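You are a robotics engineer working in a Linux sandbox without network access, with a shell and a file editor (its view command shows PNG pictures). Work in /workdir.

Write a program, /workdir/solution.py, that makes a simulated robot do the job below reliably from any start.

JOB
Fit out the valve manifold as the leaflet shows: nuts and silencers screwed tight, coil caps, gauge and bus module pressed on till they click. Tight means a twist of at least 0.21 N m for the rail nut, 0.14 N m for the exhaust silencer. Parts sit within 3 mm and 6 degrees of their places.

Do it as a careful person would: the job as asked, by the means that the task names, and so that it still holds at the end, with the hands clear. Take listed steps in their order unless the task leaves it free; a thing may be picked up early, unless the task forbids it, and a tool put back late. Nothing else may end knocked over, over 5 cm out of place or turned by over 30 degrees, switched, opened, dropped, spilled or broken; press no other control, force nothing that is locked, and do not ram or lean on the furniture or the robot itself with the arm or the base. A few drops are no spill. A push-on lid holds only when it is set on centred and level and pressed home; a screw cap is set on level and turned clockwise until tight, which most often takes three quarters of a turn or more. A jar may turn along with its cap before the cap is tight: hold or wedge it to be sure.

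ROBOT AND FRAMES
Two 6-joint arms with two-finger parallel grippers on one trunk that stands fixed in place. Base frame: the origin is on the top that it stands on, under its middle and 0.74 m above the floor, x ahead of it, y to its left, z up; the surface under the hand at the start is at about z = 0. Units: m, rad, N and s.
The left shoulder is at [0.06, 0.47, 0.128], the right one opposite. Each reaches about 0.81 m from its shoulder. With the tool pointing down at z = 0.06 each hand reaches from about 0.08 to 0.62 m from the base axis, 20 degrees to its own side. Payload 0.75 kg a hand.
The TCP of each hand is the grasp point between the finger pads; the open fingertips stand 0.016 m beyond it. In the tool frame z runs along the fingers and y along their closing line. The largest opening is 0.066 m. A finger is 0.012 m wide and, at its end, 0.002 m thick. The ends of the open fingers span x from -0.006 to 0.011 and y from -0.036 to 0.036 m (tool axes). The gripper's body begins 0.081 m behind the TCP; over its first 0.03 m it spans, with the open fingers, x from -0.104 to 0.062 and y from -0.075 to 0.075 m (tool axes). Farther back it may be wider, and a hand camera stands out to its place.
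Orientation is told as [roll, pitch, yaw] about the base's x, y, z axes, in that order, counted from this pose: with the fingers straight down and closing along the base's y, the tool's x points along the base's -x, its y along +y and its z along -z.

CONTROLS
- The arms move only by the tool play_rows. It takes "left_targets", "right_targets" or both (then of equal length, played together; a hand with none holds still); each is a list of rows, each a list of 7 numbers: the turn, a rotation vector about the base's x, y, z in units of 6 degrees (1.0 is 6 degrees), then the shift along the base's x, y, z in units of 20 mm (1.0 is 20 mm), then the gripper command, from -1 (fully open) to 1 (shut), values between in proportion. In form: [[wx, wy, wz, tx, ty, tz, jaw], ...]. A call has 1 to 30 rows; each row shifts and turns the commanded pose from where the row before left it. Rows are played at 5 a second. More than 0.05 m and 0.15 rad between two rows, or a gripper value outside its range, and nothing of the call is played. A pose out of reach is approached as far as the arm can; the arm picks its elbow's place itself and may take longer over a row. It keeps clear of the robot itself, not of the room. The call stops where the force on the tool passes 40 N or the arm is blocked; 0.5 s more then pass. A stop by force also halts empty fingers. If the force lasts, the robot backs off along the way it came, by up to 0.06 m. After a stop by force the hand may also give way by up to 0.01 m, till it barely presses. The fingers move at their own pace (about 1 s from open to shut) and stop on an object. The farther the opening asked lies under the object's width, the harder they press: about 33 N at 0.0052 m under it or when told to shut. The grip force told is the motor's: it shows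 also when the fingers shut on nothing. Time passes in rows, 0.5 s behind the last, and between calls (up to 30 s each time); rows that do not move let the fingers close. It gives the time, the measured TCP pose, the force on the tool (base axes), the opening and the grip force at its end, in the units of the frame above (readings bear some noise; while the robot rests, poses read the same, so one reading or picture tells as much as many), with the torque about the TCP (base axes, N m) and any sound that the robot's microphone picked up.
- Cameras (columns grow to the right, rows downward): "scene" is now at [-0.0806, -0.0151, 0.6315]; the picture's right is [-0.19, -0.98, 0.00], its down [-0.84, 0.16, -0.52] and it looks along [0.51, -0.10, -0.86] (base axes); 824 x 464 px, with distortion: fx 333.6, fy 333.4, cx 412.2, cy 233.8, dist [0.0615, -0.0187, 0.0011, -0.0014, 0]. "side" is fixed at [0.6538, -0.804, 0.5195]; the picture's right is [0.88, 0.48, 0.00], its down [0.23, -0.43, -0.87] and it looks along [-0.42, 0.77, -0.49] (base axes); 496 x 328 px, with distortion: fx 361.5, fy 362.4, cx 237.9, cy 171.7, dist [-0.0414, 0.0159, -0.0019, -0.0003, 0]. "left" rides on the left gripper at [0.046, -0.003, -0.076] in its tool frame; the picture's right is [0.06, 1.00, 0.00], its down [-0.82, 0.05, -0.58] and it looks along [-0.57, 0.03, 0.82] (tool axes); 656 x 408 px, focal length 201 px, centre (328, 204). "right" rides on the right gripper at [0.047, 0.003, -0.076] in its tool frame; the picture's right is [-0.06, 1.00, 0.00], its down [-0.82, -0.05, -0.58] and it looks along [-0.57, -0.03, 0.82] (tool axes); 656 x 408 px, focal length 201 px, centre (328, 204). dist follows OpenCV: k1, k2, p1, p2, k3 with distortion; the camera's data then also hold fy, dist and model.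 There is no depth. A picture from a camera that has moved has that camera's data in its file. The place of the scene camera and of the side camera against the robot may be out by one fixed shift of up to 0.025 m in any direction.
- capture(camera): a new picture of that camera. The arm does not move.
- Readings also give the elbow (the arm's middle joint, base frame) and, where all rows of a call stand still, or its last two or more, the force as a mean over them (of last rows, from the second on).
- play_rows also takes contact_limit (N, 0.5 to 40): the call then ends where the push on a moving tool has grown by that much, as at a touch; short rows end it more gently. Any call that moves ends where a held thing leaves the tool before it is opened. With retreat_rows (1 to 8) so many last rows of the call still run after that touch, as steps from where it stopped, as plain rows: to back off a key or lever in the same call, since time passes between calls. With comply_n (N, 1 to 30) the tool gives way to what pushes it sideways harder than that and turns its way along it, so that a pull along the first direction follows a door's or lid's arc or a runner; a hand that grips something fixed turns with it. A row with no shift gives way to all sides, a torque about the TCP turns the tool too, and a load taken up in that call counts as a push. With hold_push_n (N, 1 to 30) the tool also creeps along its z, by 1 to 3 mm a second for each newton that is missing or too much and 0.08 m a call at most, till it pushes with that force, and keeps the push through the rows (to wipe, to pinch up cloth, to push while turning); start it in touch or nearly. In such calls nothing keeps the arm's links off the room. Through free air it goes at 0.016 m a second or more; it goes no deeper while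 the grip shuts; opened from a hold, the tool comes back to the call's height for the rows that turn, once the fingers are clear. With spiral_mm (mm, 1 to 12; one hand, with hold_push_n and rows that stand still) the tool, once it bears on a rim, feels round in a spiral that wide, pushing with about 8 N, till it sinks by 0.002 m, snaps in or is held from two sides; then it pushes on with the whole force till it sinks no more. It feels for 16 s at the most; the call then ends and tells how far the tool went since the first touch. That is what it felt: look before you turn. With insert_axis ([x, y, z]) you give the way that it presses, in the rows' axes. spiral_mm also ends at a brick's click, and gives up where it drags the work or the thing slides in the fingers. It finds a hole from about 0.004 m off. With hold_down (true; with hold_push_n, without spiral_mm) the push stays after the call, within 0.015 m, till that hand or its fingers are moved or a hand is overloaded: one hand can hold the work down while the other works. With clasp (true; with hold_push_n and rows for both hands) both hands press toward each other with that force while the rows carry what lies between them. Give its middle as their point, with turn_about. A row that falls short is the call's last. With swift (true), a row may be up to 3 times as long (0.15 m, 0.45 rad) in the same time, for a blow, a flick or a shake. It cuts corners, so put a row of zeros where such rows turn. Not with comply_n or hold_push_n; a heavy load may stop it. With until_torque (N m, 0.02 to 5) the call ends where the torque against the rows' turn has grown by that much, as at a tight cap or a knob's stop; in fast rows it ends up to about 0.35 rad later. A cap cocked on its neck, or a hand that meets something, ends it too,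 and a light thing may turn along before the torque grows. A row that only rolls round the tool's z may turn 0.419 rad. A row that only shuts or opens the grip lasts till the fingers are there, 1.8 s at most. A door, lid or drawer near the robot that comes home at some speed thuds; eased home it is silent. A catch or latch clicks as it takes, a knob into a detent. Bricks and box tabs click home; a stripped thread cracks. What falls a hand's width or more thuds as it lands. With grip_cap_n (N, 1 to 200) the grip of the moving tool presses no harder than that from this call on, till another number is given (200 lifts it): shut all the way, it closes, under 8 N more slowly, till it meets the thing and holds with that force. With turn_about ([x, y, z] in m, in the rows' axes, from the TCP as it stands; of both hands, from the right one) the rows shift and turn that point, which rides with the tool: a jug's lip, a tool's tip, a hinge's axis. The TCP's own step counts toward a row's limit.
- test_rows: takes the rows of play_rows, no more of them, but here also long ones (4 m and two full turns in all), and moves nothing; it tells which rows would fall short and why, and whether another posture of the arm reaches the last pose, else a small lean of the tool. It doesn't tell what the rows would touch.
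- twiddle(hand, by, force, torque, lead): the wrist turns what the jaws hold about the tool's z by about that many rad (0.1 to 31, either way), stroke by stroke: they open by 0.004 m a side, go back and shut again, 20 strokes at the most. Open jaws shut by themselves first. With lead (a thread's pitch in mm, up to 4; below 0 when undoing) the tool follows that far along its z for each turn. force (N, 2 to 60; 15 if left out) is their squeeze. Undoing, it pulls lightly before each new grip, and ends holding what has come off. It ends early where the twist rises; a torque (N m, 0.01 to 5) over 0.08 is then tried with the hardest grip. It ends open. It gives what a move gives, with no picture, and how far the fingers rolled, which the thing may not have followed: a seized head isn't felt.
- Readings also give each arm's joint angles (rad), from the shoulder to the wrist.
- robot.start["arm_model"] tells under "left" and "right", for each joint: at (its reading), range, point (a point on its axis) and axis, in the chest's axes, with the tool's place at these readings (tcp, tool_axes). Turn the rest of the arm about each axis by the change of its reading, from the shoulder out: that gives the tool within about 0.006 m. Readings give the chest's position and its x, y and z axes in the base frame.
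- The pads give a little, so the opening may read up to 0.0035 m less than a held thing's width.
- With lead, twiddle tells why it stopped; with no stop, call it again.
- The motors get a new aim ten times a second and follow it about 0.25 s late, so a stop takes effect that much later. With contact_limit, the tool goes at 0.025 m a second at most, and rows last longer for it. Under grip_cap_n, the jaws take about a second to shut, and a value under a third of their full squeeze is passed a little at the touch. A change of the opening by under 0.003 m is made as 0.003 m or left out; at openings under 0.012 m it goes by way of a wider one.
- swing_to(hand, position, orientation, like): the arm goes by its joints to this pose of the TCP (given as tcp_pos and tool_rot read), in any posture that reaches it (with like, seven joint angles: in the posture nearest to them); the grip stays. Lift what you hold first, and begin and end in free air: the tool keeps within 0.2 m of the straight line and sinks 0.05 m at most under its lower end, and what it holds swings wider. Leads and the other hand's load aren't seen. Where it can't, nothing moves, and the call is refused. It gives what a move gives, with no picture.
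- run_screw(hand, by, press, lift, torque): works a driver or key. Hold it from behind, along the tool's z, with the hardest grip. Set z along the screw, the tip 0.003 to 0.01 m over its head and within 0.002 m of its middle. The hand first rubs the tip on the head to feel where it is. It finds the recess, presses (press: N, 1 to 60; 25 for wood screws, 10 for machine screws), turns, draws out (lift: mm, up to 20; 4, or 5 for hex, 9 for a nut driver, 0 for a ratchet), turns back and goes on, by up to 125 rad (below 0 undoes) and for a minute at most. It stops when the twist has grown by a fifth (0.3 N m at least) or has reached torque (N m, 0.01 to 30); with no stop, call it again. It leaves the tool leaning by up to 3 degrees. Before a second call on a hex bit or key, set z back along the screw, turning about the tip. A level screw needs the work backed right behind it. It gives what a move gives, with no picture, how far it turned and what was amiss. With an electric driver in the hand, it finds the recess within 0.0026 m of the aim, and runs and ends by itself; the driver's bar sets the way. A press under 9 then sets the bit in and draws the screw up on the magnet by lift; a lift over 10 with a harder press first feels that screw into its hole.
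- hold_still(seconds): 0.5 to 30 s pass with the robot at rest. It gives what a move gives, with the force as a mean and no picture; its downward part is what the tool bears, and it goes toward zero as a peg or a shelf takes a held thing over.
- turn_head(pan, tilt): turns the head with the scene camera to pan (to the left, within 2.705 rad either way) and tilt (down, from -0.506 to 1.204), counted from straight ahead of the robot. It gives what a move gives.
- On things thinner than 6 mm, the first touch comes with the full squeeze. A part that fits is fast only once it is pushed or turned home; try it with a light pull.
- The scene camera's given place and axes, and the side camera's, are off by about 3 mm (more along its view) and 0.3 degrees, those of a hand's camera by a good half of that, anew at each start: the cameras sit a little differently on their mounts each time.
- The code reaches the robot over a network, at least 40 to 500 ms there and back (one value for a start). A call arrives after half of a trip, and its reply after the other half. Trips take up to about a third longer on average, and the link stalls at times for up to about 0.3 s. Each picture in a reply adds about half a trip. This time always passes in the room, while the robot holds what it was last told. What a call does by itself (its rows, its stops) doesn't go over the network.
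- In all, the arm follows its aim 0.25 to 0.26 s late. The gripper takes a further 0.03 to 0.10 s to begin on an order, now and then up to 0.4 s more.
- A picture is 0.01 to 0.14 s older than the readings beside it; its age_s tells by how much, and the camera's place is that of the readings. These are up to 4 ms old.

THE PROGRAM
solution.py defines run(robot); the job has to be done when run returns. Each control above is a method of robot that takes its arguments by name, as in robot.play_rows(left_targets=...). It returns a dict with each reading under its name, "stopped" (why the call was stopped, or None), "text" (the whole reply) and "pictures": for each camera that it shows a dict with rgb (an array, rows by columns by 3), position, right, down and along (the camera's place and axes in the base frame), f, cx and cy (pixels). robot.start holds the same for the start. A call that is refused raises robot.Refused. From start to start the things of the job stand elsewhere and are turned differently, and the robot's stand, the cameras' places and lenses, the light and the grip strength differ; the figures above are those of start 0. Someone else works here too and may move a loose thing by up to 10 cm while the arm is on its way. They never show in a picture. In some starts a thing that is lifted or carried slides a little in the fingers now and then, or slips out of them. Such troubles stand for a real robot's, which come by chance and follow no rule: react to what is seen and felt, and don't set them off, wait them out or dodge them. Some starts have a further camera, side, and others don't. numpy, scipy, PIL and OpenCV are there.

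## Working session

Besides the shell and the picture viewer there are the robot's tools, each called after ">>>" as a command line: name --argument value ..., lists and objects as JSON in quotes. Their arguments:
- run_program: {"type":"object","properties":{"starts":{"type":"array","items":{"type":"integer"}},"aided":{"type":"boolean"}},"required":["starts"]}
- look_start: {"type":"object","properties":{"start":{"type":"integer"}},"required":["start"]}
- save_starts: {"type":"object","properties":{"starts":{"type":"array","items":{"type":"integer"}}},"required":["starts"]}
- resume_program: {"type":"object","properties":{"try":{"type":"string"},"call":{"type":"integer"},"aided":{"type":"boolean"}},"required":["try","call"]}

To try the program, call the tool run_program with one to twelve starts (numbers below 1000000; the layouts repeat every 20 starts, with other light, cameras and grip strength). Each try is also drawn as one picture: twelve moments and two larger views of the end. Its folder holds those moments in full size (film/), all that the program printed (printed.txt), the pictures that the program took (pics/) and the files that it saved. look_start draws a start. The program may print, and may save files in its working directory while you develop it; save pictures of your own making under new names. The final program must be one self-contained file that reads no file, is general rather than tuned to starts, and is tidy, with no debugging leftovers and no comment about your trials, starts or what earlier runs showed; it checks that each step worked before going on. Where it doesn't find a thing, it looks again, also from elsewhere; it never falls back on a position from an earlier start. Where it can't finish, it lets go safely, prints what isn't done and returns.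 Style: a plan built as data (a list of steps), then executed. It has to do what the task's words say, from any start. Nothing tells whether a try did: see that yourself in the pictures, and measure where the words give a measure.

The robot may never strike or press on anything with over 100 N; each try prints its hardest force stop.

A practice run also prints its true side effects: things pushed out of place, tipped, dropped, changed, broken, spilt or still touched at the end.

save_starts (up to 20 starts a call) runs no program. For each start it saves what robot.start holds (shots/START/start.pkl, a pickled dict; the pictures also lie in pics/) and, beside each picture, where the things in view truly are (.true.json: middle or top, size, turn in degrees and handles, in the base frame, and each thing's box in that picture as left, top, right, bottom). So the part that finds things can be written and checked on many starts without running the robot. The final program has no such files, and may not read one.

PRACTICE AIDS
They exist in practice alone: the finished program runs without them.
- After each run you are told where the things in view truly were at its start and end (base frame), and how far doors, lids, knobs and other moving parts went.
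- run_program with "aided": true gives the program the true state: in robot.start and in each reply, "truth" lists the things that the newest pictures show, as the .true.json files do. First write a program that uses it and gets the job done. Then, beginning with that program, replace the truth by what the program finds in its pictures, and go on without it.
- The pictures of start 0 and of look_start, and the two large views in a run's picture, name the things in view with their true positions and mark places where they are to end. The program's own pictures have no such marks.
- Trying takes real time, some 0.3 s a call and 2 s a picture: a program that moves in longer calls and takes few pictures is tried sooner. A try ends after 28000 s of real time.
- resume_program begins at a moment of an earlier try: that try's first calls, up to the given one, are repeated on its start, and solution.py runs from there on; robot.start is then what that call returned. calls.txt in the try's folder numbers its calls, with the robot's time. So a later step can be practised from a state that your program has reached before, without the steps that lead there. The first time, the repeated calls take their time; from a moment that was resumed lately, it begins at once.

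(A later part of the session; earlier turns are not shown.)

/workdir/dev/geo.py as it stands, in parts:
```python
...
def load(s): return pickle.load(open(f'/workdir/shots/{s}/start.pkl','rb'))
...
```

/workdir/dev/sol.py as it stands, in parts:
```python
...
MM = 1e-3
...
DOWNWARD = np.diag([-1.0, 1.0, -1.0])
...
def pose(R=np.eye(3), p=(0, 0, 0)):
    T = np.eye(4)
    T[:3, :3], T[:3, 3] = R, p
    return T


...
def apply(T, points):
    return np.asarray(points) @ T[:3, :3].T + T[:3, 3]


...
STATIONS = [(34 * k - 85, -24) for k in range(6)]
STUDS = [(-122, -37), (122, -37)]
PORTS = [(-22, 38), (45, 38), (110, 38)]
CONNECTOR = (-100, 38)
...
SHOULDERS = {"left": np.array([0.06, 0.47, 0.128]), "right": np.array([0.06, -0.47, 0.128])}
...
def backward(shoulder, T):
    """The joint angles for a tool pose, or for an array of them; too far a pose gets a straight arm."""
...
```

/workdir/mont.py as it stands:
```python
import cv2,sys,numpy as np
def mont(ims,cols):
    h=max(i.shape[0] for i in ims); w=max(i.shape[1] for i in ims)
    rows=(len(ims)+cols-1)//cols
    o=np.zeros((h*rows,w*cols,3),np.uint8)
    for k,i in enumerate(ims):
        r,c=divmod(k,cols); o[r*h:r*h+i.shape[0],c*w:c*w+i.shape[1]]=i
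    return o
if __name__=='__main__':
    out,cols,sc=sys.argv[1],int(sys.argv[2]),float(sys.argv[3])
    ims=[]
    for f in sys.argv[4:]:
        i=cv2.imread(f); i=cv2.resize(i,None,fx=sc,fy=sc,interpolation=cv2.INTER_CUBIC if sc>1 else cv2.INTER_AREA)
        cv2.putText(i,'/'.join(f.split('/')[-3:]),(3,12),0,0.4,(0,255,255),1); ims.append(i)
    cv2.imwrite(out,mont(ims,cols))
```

```bash
cd /workdir && cat src/h_*.py src/i_*.py dev/trace.py dev/ex4.py build.py
```

```text
# -------------------------------------------------------------------------------------- grasps

@dataclass
class Grasp:
    """How an arm takes a part and how it leaves it: the tool's poses and the jaw's openings."""
    arm: Arm
    width: float
    pick: np.ndarray
    pick_opening: float
    goal: np.ndarray
    drop_opening: float
    cost: float


def holds(kind, pitches):
    """The tool's poses in a part's frame that grip it, with the width and the dislike of each."""
    tools, widths, dislikes = [], [], []
    for (place, axis, width, dislike), flip, pitch, depth in itertools.product(
            kind.grips, (0, 180), pitches, (8, 12)):
        R = rot_z((flip + 90 * (axis != "y")) * DEG) @ DOWNWARD @ rot_y(pitch * DEG)
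        tools.append(pose(R, (place - depth * R[:, 2]) * MM))
        widths.append(width * MM)
        dislikes.append(dislike + 0.25 * (depth - 8))
    return np.array(tools), np.array(widths), np.array(dislikes)


def hand_gap(tool, opening, placed):
    """How near the gripper comes to the table or to any of the placed shapes."""
    points = apply(tool, HAND_POINTS + HAND_SIDES * opening)
    return min(gap_to(points, placed, HAND_MARGINS), (points[:, 2] - HAND_MARGINS).min())


def room_to_open(tool, width, placed, spares):
    """The widest opening for which the fingers have room, and a cost for having little."""
    for spare, least, cost in spares:
        opening = min(width + 2 * spare * MM, WIDEST)
        if min(hand_gap(tool, each, placed) for each in (opening, width)) > least * MM:
            return opening, cost
    return None, np.inf


PICK_SPARES = ((9, 2.0, 0), (6, 1.5, 0.4), (3.5, 1, 1.2), (2.5, -1, 6))
DROP_SPARES = ((5, 2.0, 0), (3.5, 1, 0.2), (2.5, 0, 1))
ANY_PITCH, UPRIGHT = (*range(-180, 180, 15), -38, -8, 8, 38, -52, 52), (0,)


def awkwardness(arm, tools):
    """A cost for each of an array of tool poses; infinite where the arm can't work so."""
    strain, slant = arm.strain(tools), np.arccos(np.clip(-tools[..., 2, 2], -1, 1))
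    usable = (strain < 1) & (slant < 62 * DEG) & (np.abs(tools[..., 2, 1]) < 0.5)
    cost = strain ** 2 + slant + slant ** 2 + 8 * np.abs(tools[..., 2, 1])
    return np.where(usable, cost, np.inf)


def best_grasp(arms, kind, start, goals, placed, pitches=ANY_PITCH):
    """The easiest way to take a part from its pose to one of some goal poses, or None."""
    tools, widths, dislikes = holds(kind, pitches)
    turns = kind.twins(np.eye(4))
    picks = start @ turns[:, None] @ tools
    drops = goals[:, None, None] @ turns[:, None] @ tools
    best = None
    for arm in arms:
        travel = 0.1 * norm(picks[..., :3, :] - arm.tool[:3], axis=(-2, -1))
        costs = dislikes + travel + awkwardness(arm, picks) + 1.5 * awkwardness(arm, drops)
        known = {}
        for flat in np.argsort(costs, axis=None):
            goal, turn, hold = index = np.unravel_index(flat, costs.shape)
            if costs[index] >= (best.cost if best else np.inf):
                break
            cost, openings = costs[index], []
            for tool, spares in ((picks[turn, hold], PICK_SPARES), (drops[index], DROP_SPARES)):
                key = (tool.round(4) + 0.0).tobytes()
                if key not in known and cost < np.inf:
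                    known[key] = room_to_open(tool, widths[hold], placed, spares)
                opening, extra = known.get(key, (None, np.inf))
                cost, openings = cost + extra, openings + [opening]
            if cost < (best.cost if best else np.inf):
                best = Grasp(arm, widths[hold], picks[turn, hold], openings[0], goals[goal],
                             openings[1], cost)
    return best


def free_spots(arms, kind, placed, level):
    """Some clear places on the table: between the arms, and in easy reach of each."""
    grid = np.mgrid[0.1:0.5:0.02, -0.44:0.45:0.02, level:level + 1].reshape(3, -1).T
    probes = grid + UP * 4 * MM
    room = np.min([shape.distance(apply(inverse(T), probes)) for shape, T in placed], axis=0)
    cramped = 3 * np.maximum(0.055 - room + min(kind.shape.radius, 0.05), 0)
    ranges = np.array([norm((grid - arm.shoulder)[:, :2], axis=1) for arm in arms])
    for cost in (ranges.max(0), *(np.abs(ranges - 0.38) + 0.2 * np.abs(grid[:, 1]))):
        cost = np.where(room > 0.04, cost + cramped, np.inf)
        for _ in range(3):
            if np.isfinite(cost.min()):
                spot = grid[cost.argmin()]
                cost[norm(grid - spot, axis=1) < 0.07] = np.inf
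                yield shift(*spot)


def stopover(arms, part, goals, placed, pitches, stands):
    """The best of some groups of poses in which to set a part down for a new grip, and its cost."""
    best = np.inf, None
    for poses in stands:
        first = best_grasp(arms, part.kind, part.pose, poses, placed)
        if first and first.cost < best[0]:
            second = best_grasp(arms, part.kind, first.goal, goals, placed, pitches)
            if second and first.cost + second.cost < best[0]:
                best = first.cost + second.cost, part.kind.twins(first.goal)
    return best


# ------------------------------------------------------------------------------------ handling

def raised(T, height):
    return shift(z=height) @ T


class Handler:
    """Moves the arms about the bench: to look, to pick parts up and to bring them somewhere."""

    HEADROOM = 0.108
    # Views of the manifold for the calibration: (mm along it, distance, roll, tilt out, tilt aside).
    VIEWS = ((80, 0.24, -55, 5, 0), (70, 0.19, -140, 10, 0), (90, 0.19, -40, 0, 20),
             (50, 0.19, 40, 25, 0), (80, 0.19, 125, 10, -15))

    def __init__(self, robot):
        self.robot = robot
        self.arms = [Arm(robot, name) for name in SHOULDERS]
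        self.bench = None

    def get_bearings(self):
        """Finds the manifold, calibrates both arms against it and surveys the table."""
        for arm in self.arms:
            arm.follow(arm.route(arm.tool, self.parking(arm), 0.2))
        data = self.robot.capture(camera="scene")["pictures"]["scene"]
        manifold = find_manifold(Picture(data))
        if manifold is None:
            raise Trouble("the manifold is not in sight")
        self.bench = Bench(self.arms, manifold, find_leaflet(Picture(data), manifold))
        for arm in self.arms:
            arm.elbow_room = 0.17 + manifold[1, 3] * np.sign(arm.shoulder[1])
            self.calibrate(arm)
        picture = self.bench.overview(self.robot.capture(camera="scene")["pictures"]["scene"])
        self.bench.leaflet = inverse(self.bench.manifold) @ find_leaflet(picture, self.bench.manifold)
        self.bench.survey(picture)

    def calibrate(self, arm):
        side = np.sign(arm.shoulder[1])
        for along, distance, roll, *tilt in self.VIEWS:
            target = apply(self.bench.manifold, [-side * along * MM, 0, DECK * MM])
            T = arm.viewpoint(target, distance, side * roll * DEG, np.array(tilt) * DEG)
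            self.travel(arm, arm.eased(raised(T, max(0.125 - T[2, 3], 0))))
            self.bench.look(arm)
        self.park(arm)

    @staticmethod
    def parking(arm):
        return pose(DOWNWARD, arm.shoulder * [1, 0.95, 0] + [0.3, 0, 0.25])

    def park(self, arm):
        if norm(arm.tool[:3, 3] - self.parking(arm)[:3, 3]) > 0.05:
            self.travel(arm, self.parking(arm))

    def travel(self, arm, goal):
        """Takes a hand, with its load, over everything on the table to a pose."""
        for other in self.arms:
            if other is not arm and norm(goal - self.parking(arm)) > 0:
                self.park(other)
        start, placed = arm.tool, self.bench.placed()
        load = apply(arm.hold, arm.load.kind.shape.corners) if arm.load else HAND_POINTS[:6]
        height = self.HEADROOM + max(-(load @ T[2, :3]).min() for T in (start, goal))

        def gap(path):
            return min(min(hand_gap(T, arm.jaw, placed), gap_to(apply(T, load), placed)) for T in path)

        wanted = min(12 * MM, gap([start, goal]) - 2 * MM)
        ways = [arm.route(start, goal, height + extra, inset)
                for extra in (0, 0.08) for inset in (0, 0.12)]
        if norm(twist_between(start, goal) / np.repeat([1.0, 0.05], 3)) < 1:
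            ways.insert(0, arm.sweep(start, goal))
        way = next((way for way in ways if gap(way) > wanted), None) or max(ways, key=gap)
        if not arm.follow(way):
            raise Trouble(f"the {arm.name} arm was stopped on its way")

    def approach(self, part, goals, pitches):
        """Brings a hand over a part and has a close look; gives the part and its grasp."""
        bench, kind = self.bench, part.kind
        for _ in range(5):
            grasp = best_grasp(self.arms, kind, part.pose, goals, bench.placed(but=part), pitches)
            if grasp is None:
                raise Trouble(f"the {kind.name} can't be gripped where it is")
            arm = grasp.arm
            over = arm.eased(raised(grasp.pick, max(0.04, 0.075 - grasp.pick[2, 3])))
            miss = twist_between(arm.tool, over)
            if part.seen_from < bench.CLOSE and norm(miss[3:]) < 0.015 and norm(miss[:3]) < 0.3:
                return part, grasp
            arm.jaw = grasp.pick_opening
            self.travel(arm, over)
            bench.survey(bench.look(arm), within=0.22)
            if part not in bench.parts:
                raise Trouble(f"the {kind.name} is not where it was")
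        raise Trouble(f"the {kind.name} can't be made out")

    def pick(self, part, goals, pitches):
        """Picks a part up so that it can be brought to one of some poses; gives the grasp."""
        part, grasp = self.approach(part, goals, pitches)
        arm, over = grasp.arm, grasp.arm.tool
        if abs(arm.jaw - grasp.pick_opening) > MM:
            arm.set_jaw(grasp.pick_opening)
        above = raised(grasp.pick, min(0.03, over[2, 3] - grasp.pick[2, 3]))
        arm.follow(straight(over, above) + straight(above, grasp.pick, 0.01))
        arm.settle(grasp.pick, 0.8 * MM, tries=2)
        hold = inverse(arm.tool) @ part.pose
        log('  pick miss', twist_between(grasp.pick, arm.tool)[3:] / MM, 'cost %.1f' % grasp.cost)  # DEV
        arm.set_jaw(0)
        if abs(arm.opening + 1.5 * MM - grasp.width) > 4 * MM:
            arm.set_jaw(grasp.pick_opening)
            arm.move(over)
            part.seen_from = 1.0
            raise Trouble(f"the fingers missed the {part.kind.name}")
        planned = inverse(grasp.pick) @ part.pose
        arm.load, arm.hold = part, shift(*(hold - planned)[:3, 3] * [1, 0, 1]) @ planned
        return grasp

    def bring(self, arm, goal, height):
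        """Brings the load to hover at a height over its goal pose."""
        self.travel(arm, raised(goal, height + 5 * MM) @ inverse(arm.hold))
        for _ in range(2):
            seat = inverse(self.bench.manifold) @ goal
            self.bench.look(arm)
            goal = self.bench.manifold @ seat
            arm.settle(raised(goal, height) @ inverse(arm.hold))
        return goal

    def let_go(self, arm, opening, rise=0.045):
        """Opens the fingers and lifts them off the load."""
        part, part.pose = arm.load, arm.tool @ arm.hold
        arm.set_jaw(opening)
        arm.load = None
        arm.move(arm.eased(raised(arm.tool, rise)), 0.015)
        return part
import pickle,time,os,traceback
np.set_printoptions(precision=1,suppress=True,linewidth=200)
_LOG=open('log.txt','w'); _N=[0]; _T={}
def log(*a): print(*a,file=_LOG,flush=True)
_STD=('_tcp_pos','_tool_rot','_contact_force','_ft_torque','_opening','_finger_force','_joint angles','_elbow','chest','head pan','clock','joints allow','_mean force','stops so far')
_BIN=open('moves.pkl','wb')
def trace(arm,rows,opts):
    r=arm.reply; extra=[l for l in r['text'].splitlines() if not any(k in l.split(':')[0] for k in _STD)]
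    pickle.dump(dict(arm=arm.name,rows=rows,opts=opts,reply={k:v for k,v in r.items() if k not in('truth','pictures')},aim=arm.aim,drag=arm.drag.copy(),reading=arm.reading,load=arm.load and arm.load.kind.name,by=[f.name for f in traceback.extract_stack()[-6:-2]]),_BIN);_BIN.flush()
    log('%.1f'%r['clock'],arm.name[0],'n%d'%len(rows),*[f'{k}={v}' for k,v in opts.items()],arm.tool[:3,3]*1e3,'F',arm.force.round(),'Mz %.2f'%r[arm.name+'_ft_torque'][2],'op %.1f/%.0f'%(arm.opening*1e3,r[arm.name+'_finger_force']),*extra)
def keep(pic,bench,arm):
    _N[0]+=1; os.makedirs('k',exist_ok=True)
    names={id(k.shape):k.name for k in KINDS}|{id(s):'L%d'%i for i,s in enumerate(LINKS)}|{id(s):'F%d'%i for i,s in FINGERS.items()}
    d=dict(data=pic.data,pose=pic.pose,riders=[(names[id(s)],T) for s,T in pic.riders],manifold=bench.manifold,leaflet=bench.leaflet,parts=[(p.kind.name,p.pose,p.fitted,p.seen_from) for p in bench.lying()],truth=_T.get('truth'))
    if arm: d|=dict(tool=arm.tool,opening=arm.opening,load=arm.load and arm.load.kind.name,hold=arm.hold,arm=arm.name)
    pickle.dump(d,open('k/%03d.pkl'%_N[0],'wb')); log('  pic',_N[0],'cpu %.0f'%time.process_time()); return _N[0]
class Spy:
    def __init__(s,r): s.r=r
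    def __getattr__(s,k): return getattr(s.r,k)
    def capture(s,**k):
        o=s.r.capture(**k); _T['truth']=o.get('truth'); return o
def truth_near(name,p):
    c=[t for t in _T.get('truth') or [] if t['name']==name]
    if not c: return None
    t=min(c,key=lambda t:norm(np.array(t['centre'])-p)); return t['centre'],t['yaw'],t['tilt'],t.get('foot_top_z')
def off(T,G):
    tw=twist_between(G,T); return 'r%s t%s'%(G[:3,:3].T@tw[:3]/DEG,G[:3,:3].T@tw[3:]/MM)
def seat_at(xy,z): return shift(xy[0]*MM,xy[1]*MM,z*MM)
VAL=[(k,seat_at(STATIONS[n],DECK),12,'set') for n,k in enumerate((BLUE_VALVE,GREEN_VALVE,BLUE_VALVE,PLATE,GREEN_VALVE,BLUE_VALVE))]
A=VAL+[(RAIL,seat_at((0,-37),DECK+34),36,'set')]+[(NUT,seat_at(s,DECK+46),24,'screw') for s in STUDS]
B=[(SILENCER,seat_at(p,DECK-9),18,'screw') for p in PORTS[1:]]+[(BUS_MODULE,seat_at(CONNECTOR,DECK),17,'press'),(GAUGE,seat_at(PORTS[0],DECK-10),18,'press')]
C=[(CAP,seat_at((STATIONS[k][0],-9),DECK+30),17,'press') for k in (0,1,2,4,5)]
def goals_of(kind,G): return G[None] if kind.folds==ROUND else kind.twins(G)
def do(h,kind,seat,rise,how):
    b=h.bench; pitches=UPRIGHT if how=='screw' else ANY_PITCH
    if not b.loose(kind):
        for arm in h.arms: h.park(arm)
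        b.ruled_out=[];b.survey(b.overview(h.robot.capture(camera='scene')['pictures']['scene']))
        if not b.loose(kind): raise Trouble('none')
    goals=goals_of(kind,b.manifold@seat)
    r=[(best_grasp(h.arms,kind,p.pose,goals,b.placed(p),pitches),p) for p in b.loose(kind)]
    gr,part=min(r,key=lambda x:x[0].cost if x[0] else 99)
    if not gr or gr.cost>4:
        if kind in(SILENCER,GAUGE):
            stands=[b.manifold@seat_at(p,z-9) for ps,z in((PORTS,DECK),(RACK_HOLES,RACK_TOP)) for p in ps]
            stands=[T[None] for T in stands if all(norm(p.middle[:2]-T[:2,3])>0.03 for p in b.lying())]
        else: stands=[np.array([s@pose(rot_z(a*DEG))@kind.rests[0] for a in range(0,360//kind.folds,30)]) for s in free_spots(h.arms,kind,b.placed(part),b.manifold[2,3])]
        c,via=stopover(h.arms,part,goals,b.placed(part),pitches,stands); log('  stopover',c,via is not None and via[0][:3,3]/MM)
        if via is not None:
            g=h.pick(part,goals_of(kind,via[0]),ANY_PITCH); arm=g.arm
            G=h.bring(arm,g.goal,0.018); arm.move(raised(G,-0.0025)@inverse(arm.hold),0.004,free=False); log('  down',off(arm.tool@arm.hold,G))
            h.let_go(arm,g.drop_opening); b.survey(b.look(arm),0.2);log(truth_near(kind.name,G[:3,3]))
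    g=h.pick(part,goals,pitches); arm=g.arm; seat=inverse(b.manifold)@g.goal
    def state(t): log('  '+t,off(arm.tool@arm.hold,b.manifold@seat),truth_near(kind.name,arm.tool[:3,3]))
    def push(**o):
        arm.play([arm.row()]*o.pop('n',2),insert_axis=[0,0,-1],**o)
        if 'measured' not in arm.reply['text']: arm.drag*=0;arm.aim=pose(arm.aim[:3,:3],forward(arm.shoulder,arm.joints+arm.lead(arm.joints))[:3,3])
    G=h.bring(arm,g.goal,rise*MM); state('hover')
    catch={NUT:7.3,SILENCER:4}.get(kind,0)*MM
    arm.move(raised(G,catch-0.004)@inverse(arm.hold),0.004,free=False)
    b.look(arm); state('down')
    if (arm.tool@arm.hold)[2,3]-G[2,3]>catch+(6.5 if how=='press' else 3)*MM:
        push(hold_push_n=8,spiral_mm=3); b.look(arm); state('spiral')
    if how=='press' and 'heard' not in arm.reply['text']:
        for F in (6,12,18,26):
            try: push(hold_push_n=F,n=8)
            except h.robot.Refused as e: log('REFUSED',e); arm.play([arm.row()]*8,hold_push_n=F)
            state('press%d'%F)
            if 'heard' in arm.reply['text']: log(list(arm.reply)[18:],repr(arm.reply.get('heard'))); break
        else:
            if kind is GAUGE and lean(arm.tool)>175*DEG:
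                d=-np.sign(arm.joints[5])
                for k in range(3): arm.roll(d*0.9,step=0.06,hold_push_n=20); state('turn')
        b.look(arm); state('pressed')
    if how=='screw':
        P=arm.tool@arm.hold; z=P[2,3]; zt=arm.tool[2,3]-z; arm.load=None
        lag=lambda: twist_between(arm.reading,arm.aim)[:3]@arm.reading[:3,2]
        for k in range(12):
            arm.set_jaw(g.width+0.009)
            try: arm.roll(-2.35-arm.joints[5])
            except h.robot.Refused as e: log('REFUSED',e); arm.roll(-2.35-arm.joints[5],swift=True)
            G=b.manifold@seat
            T=pose(rot_between(arm.tool[:3,2],-UP)@arm.tool[:3,:3],[*G[:2,3],z+zt]); arm.settle(T,0.7*MM,3)
            pic=b.look(arm); G=b.manifold@seat
            sc,P=refine(pic,kind.shape,raised(G,z-G[2,3]),b.placed(part),leeway(1,(.3,.3,2))); part.pose=P; log('  seen %.2f'%sc,off(P,G),'ecc',apply(inverse(arm.tool),P[:3,3])/MM,truth_near(kind.name,G[:3,3]))
            arm.set_jaw(0); q0=arm.joints[5]
            try: ok=arm.roll(4.7,0.9*MM,until_torque=0.15)
            except h.robot.Refused as e: log('REFUSED',e); ok=arm.roll(4.7,0.9*MM,until_torque=0.15,swift=True)
            log('  stroke %d turned %.2f lag %.3f'%(k,arm.joints[5]-q0,lag())); z-=(arm.joints[5]-q0)/6.28*1.15*MM
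            if not ok:
                for j in range(10):
                    arm.roll(0.015 if j<6 else 0.03); arm.play([arm.row()]*3); log('   tighten q %.3f lag %.3f'%(arm.joints[5]-q0,lag()))
                if abs(arm.reply[arm.name+'_ft_torque'][2])>0.25: break
        arm.load=part;arm.hold=inverse(arm.tool)@P
    else: arm.follow([arm.tool],free=False)
    h.let_go(arm,max(g.drop_opening,arm.opening)); part.fitted=True
    pic=b.look(arm);G=b.manifold@seat
    sc,T=refine(pic,kind.shape,part.pose,b.placed(part),leeway(3,3)); part.pose=T
    log('  placed %.2f'%sc,off(T,G),truth_near(kind.name,G[:3,3]),G[:3,3]/MM)
def run(robot):
    robot=Spy(robot); h=Handler(robot); h.get_bearings(); b=h.bench
    for step in (A+C[:2] if b.manifold[0,3]<0.31 else B):
        for attempt in range(3):
            log('=====',step[0].name,attempt)
            try: do(h,*step); break
            except Trouble as e:
                log('TROUBLE',e)
                for arm in h.arms:
                    if arm.load and arm.opening<0.005: b.parts.remove(arm.load); arm.load=None; arm.set_jaw(WIDEST); b.survey(b.look(arm),0.35)
                    elif arm.load: return
    for arm in h.arms: h.park(arm)
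import glob,sys,re
dev='final' not in sys.argv
files=sorted(glob.glob('/workdir/src/[a-y]_*.py'))
s=''.join(open(f).read() for f in files)
if dev:
    open('/workdir/dev/sol.py','w').write(s)
    for a in sys.argv[1:]: s+='\n\n'+open(a).read()
    if len(sys.argv)>1: open('/workdir/solution.py','w').write(s)
else:
    s=''.join(l for l in s.splitlines(True) if not l.rstrip().endswith('# DEV'))
    open('/workdir/solution.py','w').write(s)
compile(s,'s','exec')
```

View /workdir/start0/pics/000_scene.png

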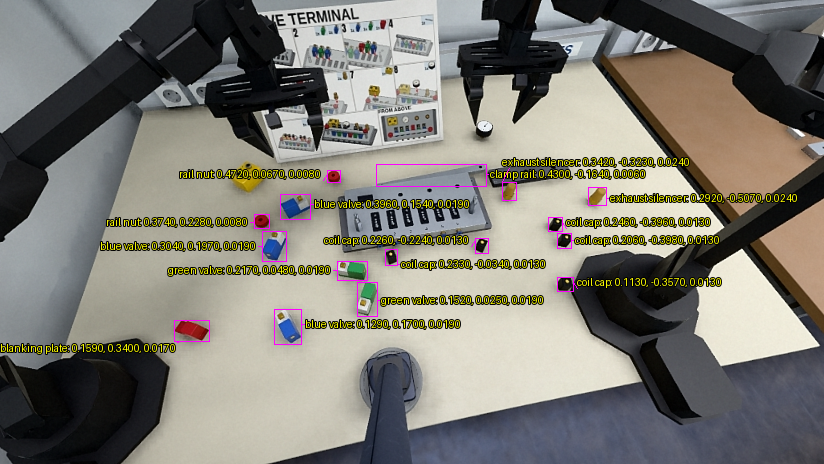

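```bash
cd /workdir && cat dev/vt.py dev/show.py dev/lg.sh dev/mv.py dev/ex6.py; ls runs shots | head -80
```

```text
import sys; sys.path[:0]=['/workdir','/workdir/dev']
import pickle,json,time
from sol import *
import sol,kin
from mont import mont
np.set_printoptions(precision=2,suppress=True,linewidth=200)
def draw(pic,placed,sc=2,tracked=None,box=None,gam=1):
    im=pic.rgb[:,:,::-1]
    if gam!=1: im=255*(im/255)**gam
    x0,y0,x1,y1=box or (0,0,*pic.size)
    im=cv2.warpAffine(im.astype('u1'),np.array([[sc,0,(0.5-x0)*sc-.5],[0,sc,(0.5-y0)*sc-.5]],float),(int((x1-x0)*sc),int((y1-y0)*sc)),flags=cv2.INTER_CUBIC)
    if placed:
        line=outline(pic,placed,tracked if tracked is not None else range(len(placed)))
        for u in line.uv: cv2.circle(im,tuple(int(v) for v in (((u-[x0,y0]+.5)*sc-.5)*16).round()),12,(255,0,255),-1,cv2.LINE_AA,4)
    return im
def label(im,t): cv2.putText(im,str(t),(3,12),0,0.42,(0,255,255),1); return im
def free(r,t): return np.diag(np.r_[np.broadcast_to(r,3)*DEG,np.broadcast_to(t,3)*MM])
def oldpic(e):
    pic=Picture(e[5]); h=e[1]; tool=kin.tcp(e[4],h); pic.tool=tool; pic.mount=inverse(tool)@pic.pose
    pic.riders=fingers(inverse(pic.mount),e[4][h+'_opening']); return pic
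import glob
def kept(f):
    d=pickle.load(open(f,'rb'));pic=Picture(d['data']);pic.pose=d['pose'];pic.riders=[(s,T) for s,T in zip(FINGERS.values(),d['riders'])];pic.d=d;pic.name=f.split('start')[1].replace('/k/',':')[:-4];return pic
def tags(pat): return [(f,pickle.load(open(f,'rb'))['tag']) for f in sorted(glob.glob(f'/workdir/runs/{pat}/k/*.pkl'))]
def sheet(ims,cols,out='a'):
    h=max(i.shape[0] for i in ims);w=max(i.shape[1] for i in ims);S=np.zeros((h*((len(ims)-1)//cols+1),w*cols,3),'u1')
    for k,i in enumerate(ims): S[k//cols*h:,k%cols*w:][:i.shape[0],:i.shape[1]]=i
    cv2.imwrite(f'/workdir/v/{out}.png',S)
def tri(obs):
    A=0;b=0
    for pic,uv in obs:
        d=pic.pose[:3,:3]@pic.rays(np.array(uv,float))[0];P=np.eye(3)-np.outer(d,d);A=A+P;b=b+P@pic.pose[:3,3]
    p=np.linalg.solve(A,b);return p,[round(norm(pic.pixels(p)-uv),1) for pic,uv in obs]
KIND={k.name:k for k in KINDS}
def tpose(t): return pose(rot_z(t['yaw']*DEG),np.array(t['centre'])*[1,1,0])
SH={k.name:k.shape for k in KINDS}|{'L%d'%i:s for i,s in enumerate(LINKS)}|{'F%d'%i:s for i,s in FINGERS.items()}
def kept(run,n):
    f=glob.glob(f'/workdir/runs/{run}/k/{n:03d}.pkl')[0]
    d=pickle.load(open(f,'rb'));pic=Picture(d['data']);pic.pose=d['pose'];pic.riders=[(SH[s],T) for s,T in d['riders']];pic.d=d;pic.name=f.split('start')[1].replace('/k/',':')[:-4]
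    b=Bench([],d['manifold'],d['manifold']@d['leaflet']);b.parts=[Part(KIND[n],T,sf,fi) for n,T,fi,sf in d['parts']];pic.b=b;return pic
sol.log=print;sol.keep=lambda *a:0
def kept(run,n=None):
    f=run if n is None else glob.glob(f'/workdir/runs/{run}/k/{n:03d}.pkl')[0]
    d=pickle.load(open(f,'rb'))
    b=Bench([],d['manifold'],d['manifold']@d['leaflet']);b.parts=[Part(KIND[n],T,sf,fi) for n,T,fi,sf in d['parts']]
    pic=Picture(d['data'],d['pose'],[(SH[s],T) for s,T in d['riders']],b.placed());pic.d=d;pic.name=f.split('start')[1].replace('/k/',':')[:-4];pic.b=b;return pic
from vt import *
# show.py scale cols run:n[:x0,y0,x1,y1] ...
sc=float(sys.argv[1]);ims=[]
for a in sys.argv[3:]:
    a=a.split(':');raw=a[0].startswith('-');a[0]=a[0].lstrip('-')
    r=a[0] if '_' in a[0] else sorted(glob.glob(f'/workdir/runs/*_start{a[0]}'))[-1].split('/')[-1]
    for n in a[1].split(','):
        pic=kept(r,int(n));pl=pic.b.placed()
        if pic.d.get('load'): pic.riders=pic.riders[:2];pl.append((SH[pic.d['load']],pic.d['tool']@pic.d['hold']))
        ims.append(label(draw(pic,[] if raw else pl,sc,box=eval(a[2]) if len(a)>2 else None),pic.name))
sheet(ims,int(sys.argv[2]))
#!/bin/bash
# lg.sh start from to [exclude]
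d=$(ls -d /workdir/runs/*start$1 | tail -1); [[ $1 == *_* ]] && d=/workdir/runs/$1
sed -n "/$2/,/$3/p" $d/log.txt | grep -vE "${4:-ZZZZ}" | sed 's/; the commanded.*//; s/stopped in row \([0-9]*\) ([a-z]* hand): /STOP\1 /; s/(the readings are from after the stop)//; s/the [a-z]* tool went since the first touch/went/; s/  */ /g; s/\[ /[/g; s/ \]/]/g' | cut -c1-260
import pickle,sys,numpy as np
np.set_printoptions(precision=1,suppress=True,linewidth=220)
def moves(run):
    out=[]
    with open(f'/workdir/runs/{run}/moves.pkl','rb') as f:
        while True:
            try: out.append(pickle.load(f))
            except Exception: break
    return out
if __name__=='__main__':
    run,t0,t1=sys.argv[1],float(sys.argv[2]),float(sys.argv[3])
    sys.path.insert(0,'/workdir/dev')
    from sol import *
    for m in moves(run):
        r=m['reply'];a=m['arm']
        if t0<=r['clock']<=t1:
            lag=twist_between(m['reading'],m['aim'])
            print('%.1f'%r['clock'],a[0],len(m['rows']),m['by'][-1][:6],m['reading'][:3,3]*1e3,'lag',(lag[:3]*1e3).round(),lag[3:]*1e3,'q6 %.3f'%backward(SHOULDERS[a],m['reading'])[5],'F',np.array(r[a+'_contact_force']).round(),'M',(np.array(r[a+'_ft_torque'])*100).round(),'op %.1f'%(r[a+'_opening']*1e3),(r['stopped'] or '')[:20])
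def run(robot):
    arm=Arm(robot,'right'); sh=arm.shoulder; arm.jaw=0
    KP=np.array([43,265,227,10.4,37,10.4])
    def jac(q): return np.array([twist_between(forward(sh,q),forward(sh,q+d)) for d in np.eye(6)*1e-5])/1e-5
    def rec(t):
        arm.play([arm.row()]*4); R=rot_z(arm.joints[0]); F=np.array(arm.reply['right_mean force'])
        log('   #',t,'e',(backward(sh,arm.aim)-arm.joints)*1e3,'F',F@R,'M',np.array(arm.reply['right_ft_torque'])@R,'moved',twist_between(T0,arm.reading)[:3]@R*1e3,twist_between(T0,arm.reading)[3:]@R*1e3)
    for r,pitch in((.36,0),(.52,0),(.52,30)):
        T=pose(rot_y(-pitch*DEG)@DOWNWARD,[.06+r,-.47,.05]); arm.move(raised(T,.05)); arm.move(T,.01)
        z=.05
        while z>0 and arm.tool[2,3]-z<.003:
            z-=.003; T[2,3]=z; arm.follow([T.copy()],free=z>.035)
        T0=arm.reading; c0=backward(sh,arm.aim); A0=arm.aim; rec('touch r=%.2f p=%d'%(r,pitch)); J=jac(arm.joints); log('   # J',J[:,5]*1e3,J[:,3]*1e3)
        def to(aim):
            rows=[arm.row(twist_between(arm.aim,aim)/2)]*2; arm.aim=aim; arm.play(rows)
        for F in(6,12,18,24,12,0):
            to(forward(sh,c0-J[:,5]*F/KP)); rec('F%d'%F)
        for d in(4,8,12,0):
            to(raised(A0,-d*MM)); rec('d%d'%d)
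        for F in(10,20):
            arm.play([arm.row()]*8,hold_push_n=F,insert_axis=[0,0,-1]); rec('hp%d'%F)
        for d in(4,8,12,16):
            to(raised(A0,d*MM)); rec('up%d'%d)
        arm.move(raised(T,.08))
runs:
002_start9
003_start0
004_start0
004_start10
004_start19
004_start9
005_start2
005_start22
006_start0
006_start21
006_start23
007_start12
007_start31
007_start5
008_start11
008_start25
008_start32
009_start43
009_start45
009_start49
009_start52
010_start45
010_start46
010_start49
010_start52
010_start56
010_start58
011_start65
011_start66
011_start69
011_start72
011_start78
011_start79
012_start65
012_start72
013_start65

shots:
0
1
10
11
12
13
14
15
16
17
18
19
2
3
4
5
6
7
8
9
```

```bash
cd /workdir && grep '#' runs/013_start65/log.txt | grep -E 'touch| F[0-9]' | sed 's/  */ /g' | cut -c1-190; grep -h REFUSED runs/011*/log.txt | sort | uniq -c; for d in runs/01[01]*; do echo -n "$d "; grep -oE 'op [0-9.]+/[0-9]+' $d/log.txt | cut -d/ -f2 | sort -n | awk '$1>15{a[n++]=$1}END{print a[int(n/2)]}'; done; cat dev/t15.py; grep -h "seen" runs/011_start65/log.txt | head -12 | cut -c1-200
```

```text
 # touch r=0.36 p=0 e [ -4. 3.6 4.3 6.4 -11.7 -11.8] F [-1.8 -1.2 22.1] M [ 0.1 0.7 -0.1] moved [ 0. -2. 0.] [ 0. 0. -0.1]
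 # F6 e [ -4.3 14.7 6. 6.4 -5. -12.1] F [ 1.6 -1. 30.1] M [ 0.1 0.8 -0.1] moved [ 0. -7. 0.] [-0.1 0.1 -0.1]
 # F12 e [ -4.3 23. 12.3 6.4 -5.3 -12.1] F [-3. 0.2 33.6] M [0. 0.4 0. ] moved [ 0. -7. 0.] [-0.1 0.1 0. ]
 # F18 e [ -4.3 31.7 17.1 6.4 -3.4 -12.1] F [ 3. 0.3 39. ] M [ 0.1 0.6 -0.1] moved [ 0. -8. 0.] [-0.2 0.1 -0.1]
 # F24 e [-0. 0.5 -0.3 0. -0.2 -0. ] F [ 0.4 0.7 -0.6] M [ 0.1 -0.1 -0.1] moved [ 2. -10. 0.] [-0.2 0.7 -0.1]
 # F12 e [ -4.3 24.6 9.3 3.8 -0.9 -10.4] F [ 1.7 2.4 12.6] M [0. 0.1 0. ] moved [ 2. -10. 0.] [-0.2 0.5 -0.1]
 # F0 e [-1.5 7.2 -0.8 1.2 -3.1 -7.9] F [-7. 1.4 0.4] M [ 0.1 -0.4 -0.1] moved [ 4. -9. -2.] [ 0.1 -0.1 0. ]
 # touch r=0.52 p=0 e [ 1.7 2.8 -5.1 -2.8 13.2 -3.4] F [-0.7 0.3 14.4] M [-0.1 0.5 0. ] moved [ 0. -0. -2.] [ 0. 0. -0.1]
 # F6 e [ 0.2 15.6 0.4 1.2 15.2 -2.5] F [ 8.2 0.1 21.9] M [-0. 0.7 0. ] moved [-4. -1. 2.] [-0.1 0. -0.1]
 # F12 e [ 0.2 27.5 8. 1. 15. -2.5] F [-2.8 -0.6 23.2] M [ 0.1 0.2 -0. ] moved [-4. -1. 2.] [-0.1 0. 0. ]
 # F18 e [ 0.2 41.3 11.4 0.8 19.1 -2.5] F [14.7 -0.7 32.3] M [ 0.1 0.6 -0. ] moved [-4. -3. 2.] [-0.3 0. -0.1]
 # F24 e [ 0.8 0.3 0.2 -2.1 -0.5 1.5] F [4. 0.1 1.7] M [-0. 0.2 0. ] moved [-4. -3. 2.] [-0.1 0.1 -0.1]
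 # F12 e [ 0.2 29.6 4. 1. 16.8 -2.5] F [5.3 0.7 7.7] M [-0. -0.3 -0. ] moved [-4. -1. 2.] [-0.7 0. 0. ]
 # F0 e [ 0.8 5.6 -9.4 1.4 3.6 -1.9] F [-9.7 0.5 -2.1] M [-0. -0.4 -0. ] moved [-4. 11. 2.] [-2.9 -0.3 0.2]
 # touch r=0.52 p=30 e [ 2. -16.6 -10.8 -12.4 54.5 7.9] F [-2.3 0.7 14.7] M [-0.1 0.5 -0. ] moved [-0. -2. 0.] [ 0. 0. -0.1]
 # F6 e [ 1.1 -4.1 -3.1 -5.9 72.4 0.8] F [ 4.1 0.5 18.2] M [-0. 0.3 0. ] moved [-1.8 -3. -1. ] [-0.1 0. 0. ]
 # F12 e [ 1.1 8.2 5. -6.3 90.1 2.5] F [ 1.5 -0.2 16.2] M [ 0.1 -0.9 -0.1] moved [-2.6 -4. 0.5] [-0.1 0. 0.1]
 # F18 e [ -0.3 19.9 15.2 4.9 103.1 -5. ] F [12.6 -0.8 20.2] M [ 0.1 -0.8 -0.1] moved [-7.8 -2. 2.5] [-0.2 -0.1 0.2]
 # F24 e [ 0.9 32. 24.9 -5.3 116.4 3.4] F [15.1 -0. 23.8] M [-0. -1.2 0. ] moved [-4.3 0. 2.5] [-0.4 0. 0.3]
 # F12 e [ 0.4 7.7 7.5 -1.3 84. 1.6] F [ 0.2 -0.2 19.2] M [ 0.1 -0.8 -0.1] moved [-6.1 0. 3.5] [-0.3 0. 0.1]
 # F0 e [ 0.4 -15.8 -12.1 -0.6 55.1 1.6] F [-6.9 1.1 16.8] M [-0.1 0.5 0.1] moved [-6.1 -2. 3.5] [-0.3 0. -0.1]
runs/010_start45 33
runs/010_start46 33
runs/010_start49 31
runs/010_start52 33
runs/010_start56 33
runs/010_start58 30
runs/011_start65 33
runs/011_start66 29
runs/011_start69 31
runs/011_start72 31
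runs/011_start78 33
runs/011_start79 33
from vt import *
def seat(xy,z): return shift(xy[0]*MM,xy[1]*MM,z*MM)
goals={BLUE_VALVE:[seat(STATIONS[k],DECK) for k in (0,2,5)],GREEN_VALVE:[seat(STATIONS[k],DECK) for k in (1,4)],PLATE:[seat(STATIONS[3],DECK)],RAIL:[seat((0,-37),DECK+34)],NUT:[seat(s,DECK+46) for s in STUDS],SILENCER:[seat(p,DECK-9) for p in PORTS[1:]],CAP:[seat((STATIONS[k][0],-9),DECK+30) for k in (0,1,2,4,5)]}
for s in range(20):
    R=type('R',(),{});R.start=pickle.load(open(f'../shots/{s}/start.pkl','rb'));pic=Picture(R.start['pictures']['scene'])
    try: M,L=pickle.load(open(f'ml{s}.pkl','rb'))
    except: M=find_manifold(pic);L=find_leaflet(pic,M);pickle.dump((M,L),open(f'ml{s}.pkl','wb'))
    tr=json.load(open(f'../shots/{s}/pics/000_scene.true.json'))['things']
    arms=[Arm(R,h) for h in SHOULDERS];arms[0].elbow_room=M[1,3]+.17;arms[1].elbow_room=.2;b=Bench(arms,M,L);b.parts=[Part(KIND[t['name']],tpose(t)) for t in tr if t['name'] in KIND]
    out=f'{s} M{M[:2,3]}';t0=time.time()
    for k,gs in goals.items():
        out+=' |'+k.name[:3]
        for g in gs:
            r=[(best_grasp(arms,k,p.pose,k.twins(M@g),b.placed(p),UPRIGHT if k in(NUT,SILENCER) else ANY_PITCH),p) for p in b.loose(k)]
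            if not r: out+=' ?';continue
            gr,p=min(r,key=lambda x:x[0].cost if x[0] else 99)
            out+=' X' if not gr else ' %s%.1f/%.0f'%(gr.arm.name[0],gr.cost,180-lean(gr.pick)/DEG)
            p.pose=M@g;p.fitted=True
    print(out,'%.0fs'%(time.time()-t0),flush=True)
  seen 0.66 r[-0.6  0.1 -1.4] t[-0.  -0.1  8.2] ecc [-0.3 -0.5 20.3] ([0.252, 0.222, 0.089], 48.0, 0, [0.081, 0.097])
  seen 0.67 r[-0.2  0.2 -1.2] t[ 0.1 -0.1  6.9] ecc [ 0.6 -0.7 20.2] ([0.252, 0.222, 0.089], 139.0, 0, [0.081, 0.097])
  seen 0.67 r[-0.2 -0.1 -0.7] t[0.2 0.1 6.2] ecc [ 0.2 -0.6 20.1] ([0.252, 0.222, 0.088], -130.0, 0, [0.08, 0.096])
  seen 0.68 r[-0.3  0.2 -0.3] t[ 0.2 -0.   5.3] ecc [ 0.2  1.  20.8] ([0.252, 0.222, 0.087], -39.0, 0, [0.079, 0.095])
  seen 0.67 r[-0.1 -0.   0.2] t[0.  0.  4.1] ecc [ 0.4 -0.4 20.8] ([0.252, 0.222, 0.086], 53.0, 0, [0.078, 0.094])
  seen 0.68 r[ 0.2 -0.1  0.6] t[0.1 0.1 3.4] ecc [-0.4 -0.2 20.7] ([0.252, 0.222, 0.085], 145.0, 0, [0.077, 0.093])
  seen 0.67 r[-0.1  0.1  1.2] t[0.  0.  2.6] ecc [ 0.3  0.  20.9] ([0.252, 0.222, 0.084], -124.0, 0, [0.076, 0.092])
  seen 0.71 r[0.2 0.  1.6] t[0.2 0.1 1.5] ecc [ 0.2 -0.2 21.1] ([0.252, 0.222, 0.083], -33.0, 0, [0.075, 0.091])
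  seen 0.73 r[ 0.3 -0.1  1.2] t[0.3 0.3 0.6] ecc [ 0.2 -1.  20.4] ([0.252, 0.222, 0.082], 59.0, 0, [0.074, 0.09])
  seen 0.78 r[-0.3  0.1 -0.9] t[0.1 0.  0.4] ecc [-1.5  2.1 23.4] ([0.252, 0.222, 0.081], -176.0, 0, [0.073, 0.089])
  seen 0.76 r[-0.1  0.1 -1.2] t[ 0.3 -0.1 -0.2] ecc [ 0.1  0.5 22.4] ([0.252, 0.222, 0.081], -176.0, 0, [0.073, 0.089])
  seen 0.77 r[-0.2 -0.2 -1.6] t[ 0.3 -0.1 -0.2] ecc [ 0.1  0.4 22.3] ([0.252, 0.222, 0.081], -177.0, 0, [0.073, 0.089])
```

```bash
cd /workdir && cat > dev/t27.py <<'E'
from vt import *
for s in range(20):
    M,L=pickle.load(open(f'/workdir/dev/ml{s}.pkl','rb'))
    out=[]
    for xy,z in [(STUDS[0],101),(STUDS[1],101),(PORTS[1],62),(PORTS[2],62),(PORTS[0],72),(CONNECTOR,81)]+[((STATIONS[k][0],-9),100) for k in (0,1,2,4,5)]:
        p=apply(M,np.r_[xy,z]*MM); T=pose(DOWNWARD,p)
        out.append(max(backward(sh,T)[2] for sh in SHOULDERS.values()))
    print(s,M[:2,3],np.array(out))
E
cd dev && OMP_NUM_THREADS=1 python t27.py; python - <<'E'
import pickle
s=pickle.load(open('/workdir/shots/0/start.pkl','rb'))
print([j['range'] for j in s['arm_model']['left']['joints']] if 'joints' in s['arm_model']['left'] else s['arm_model']['left'])
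E
```

```text
0 [ 0.34 -0.1 ] [1.16 1.94 1.53 1.74 1.22 0.69 0.98 1.19 1.36 1.64 1.75]
1 [ 0.34 -0.01] [1.6  1.65 1.12 1.43 0.86 1.3  1.36 1.19 0.98 1.26 1.42]
2 [ 0.29 -0.04] [1.57 1.9  1.49 1.74 1.14 1.31 1.33 1.14 1.25 1.58 1.71]
3 [ 0.28 -0.  ] [1.75 1.77 1.32 1.61 1.14 1.51 1.54 1.38 1.2  1.41 1.57]
4 [ 0.35 -0.  ] [1.59 1.61 1.07 1.39 0.84 1.29 1.35 1.18 0.97 1.21 1.38]
5 [0.29 0.09] [2.04 1.33 1.27 1.12 1.56 1.82 1.86 1.75 1.62 1.31 1.12]
6 [0.35 0.05] [1.76 1.4  0.68 1.15 1.14 1.47 1.54 1.41 1.25 0.89 1.12]
7 [ 0.34 -0.01] [1.59 1.67 1.16 1.46 0.84 1.29 1.35 1.18 0.96 1.29 1.45]
8 [ 0.35 -0.11] [1.06 1.95 1.55 1.75 1.26 0.73 1.04 1.23 1.4  1.66 1.77]
9 [0.33 0.11] [2.   1.14 1.23 0.83 1.51 1.75 1.82 1.71 1.59 1.29 1.1 ]
10 [ 0.3 -0. ] [1.72 1.73 1.26 1.55 1.1  1.47 1.51 1.35 1.17 1.36 1.52]
11 [ 0.34 -0.09] [1.19 1.92 1.5  1.72 1.19 0.75 0.94 1.16 1.33 1.61 1.73]
12 [0.29 0.01] [1.78 1.71 1.23 1.54 1.19 1.54 1.57 1.42 1.25 1.33 1.49]
13 [0.28 0.01] [1.78 1.74 1.27 1.57 1.19 1.55 1.58 1.42 1.25 1.37 1.53]
14 [0.34 0.  ] [1.63 1.61 1.06 1.39 0.92 1.33 1.4  1.23 1.03 1.21 1.37]
15 [ 0.34 -0.11] [1.09 1.97 1.56 1.77 1.28 0.76 1.05 1.25 1.41 1.67 1.78]
16 [0.23 0.04] [2.   1.67 1.2  1.54 1.52 1.82 1.82 1.69 1.54 1.27 1.45]
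17 [ 0.29 -0.06] [1.48 1.95 1.54 1.78 1.21 1.19 1.22 1.13 1.33 1.63 1.76]
18 [0.35 0.01] [1.62 1.57 1.   1.34 0.9  1.32 1.39 1.22 1.02 1.16 1.33]
19 [ 0.24 -0.01] [1.8  1.86 1.45 1.73 1.24 1.6  1.61 1.45 1.27 1.52 1.67]
{'at': [0.92485, 0.42394, 0.0, 0.91228, 0.0007, 1.81933, 0.92223], 'range': [[-3.05433, 3.05433], [-1.81514, 1.22173], [0.0, 0.0], [0.03491, 3.10669], [-3.05433, 3.05433], [-1.8326, 2.19911], [-3.05433, 3.05433]], 'point': [[0.06, 0.47, -0.048], [0.06, 0.47, 0.0], [0.06, 0.47, 0.0], [0.167, 0.3281, 0.249], [0.2841, 0.1728, 0.2955], [0.3426, 0.0951, 0.3187], [0.3417, 0.0963, 0.214]], 'axis': [[0.0, 0.0, -1.0], [0.7985, 0.602, 0.0], [0.0, 0.0, 0.0], [0.7985, 0.602, 0.0], [-0.5855, 0.7766, -0.2324], [0.7986, 0.6019, -0.0007], [0.009, -0.0107, 0.9999]], 'slides': [False, False, False, False, False, False, False], 'tcp': [0.3409, 0.0973, 0.119], 'tool_axes': [[-1.0, 0.0018, 0.0082], [0.0019, 0.9999, 0.0107], [-0.0082, 0.0107, -0.9999]]}
```

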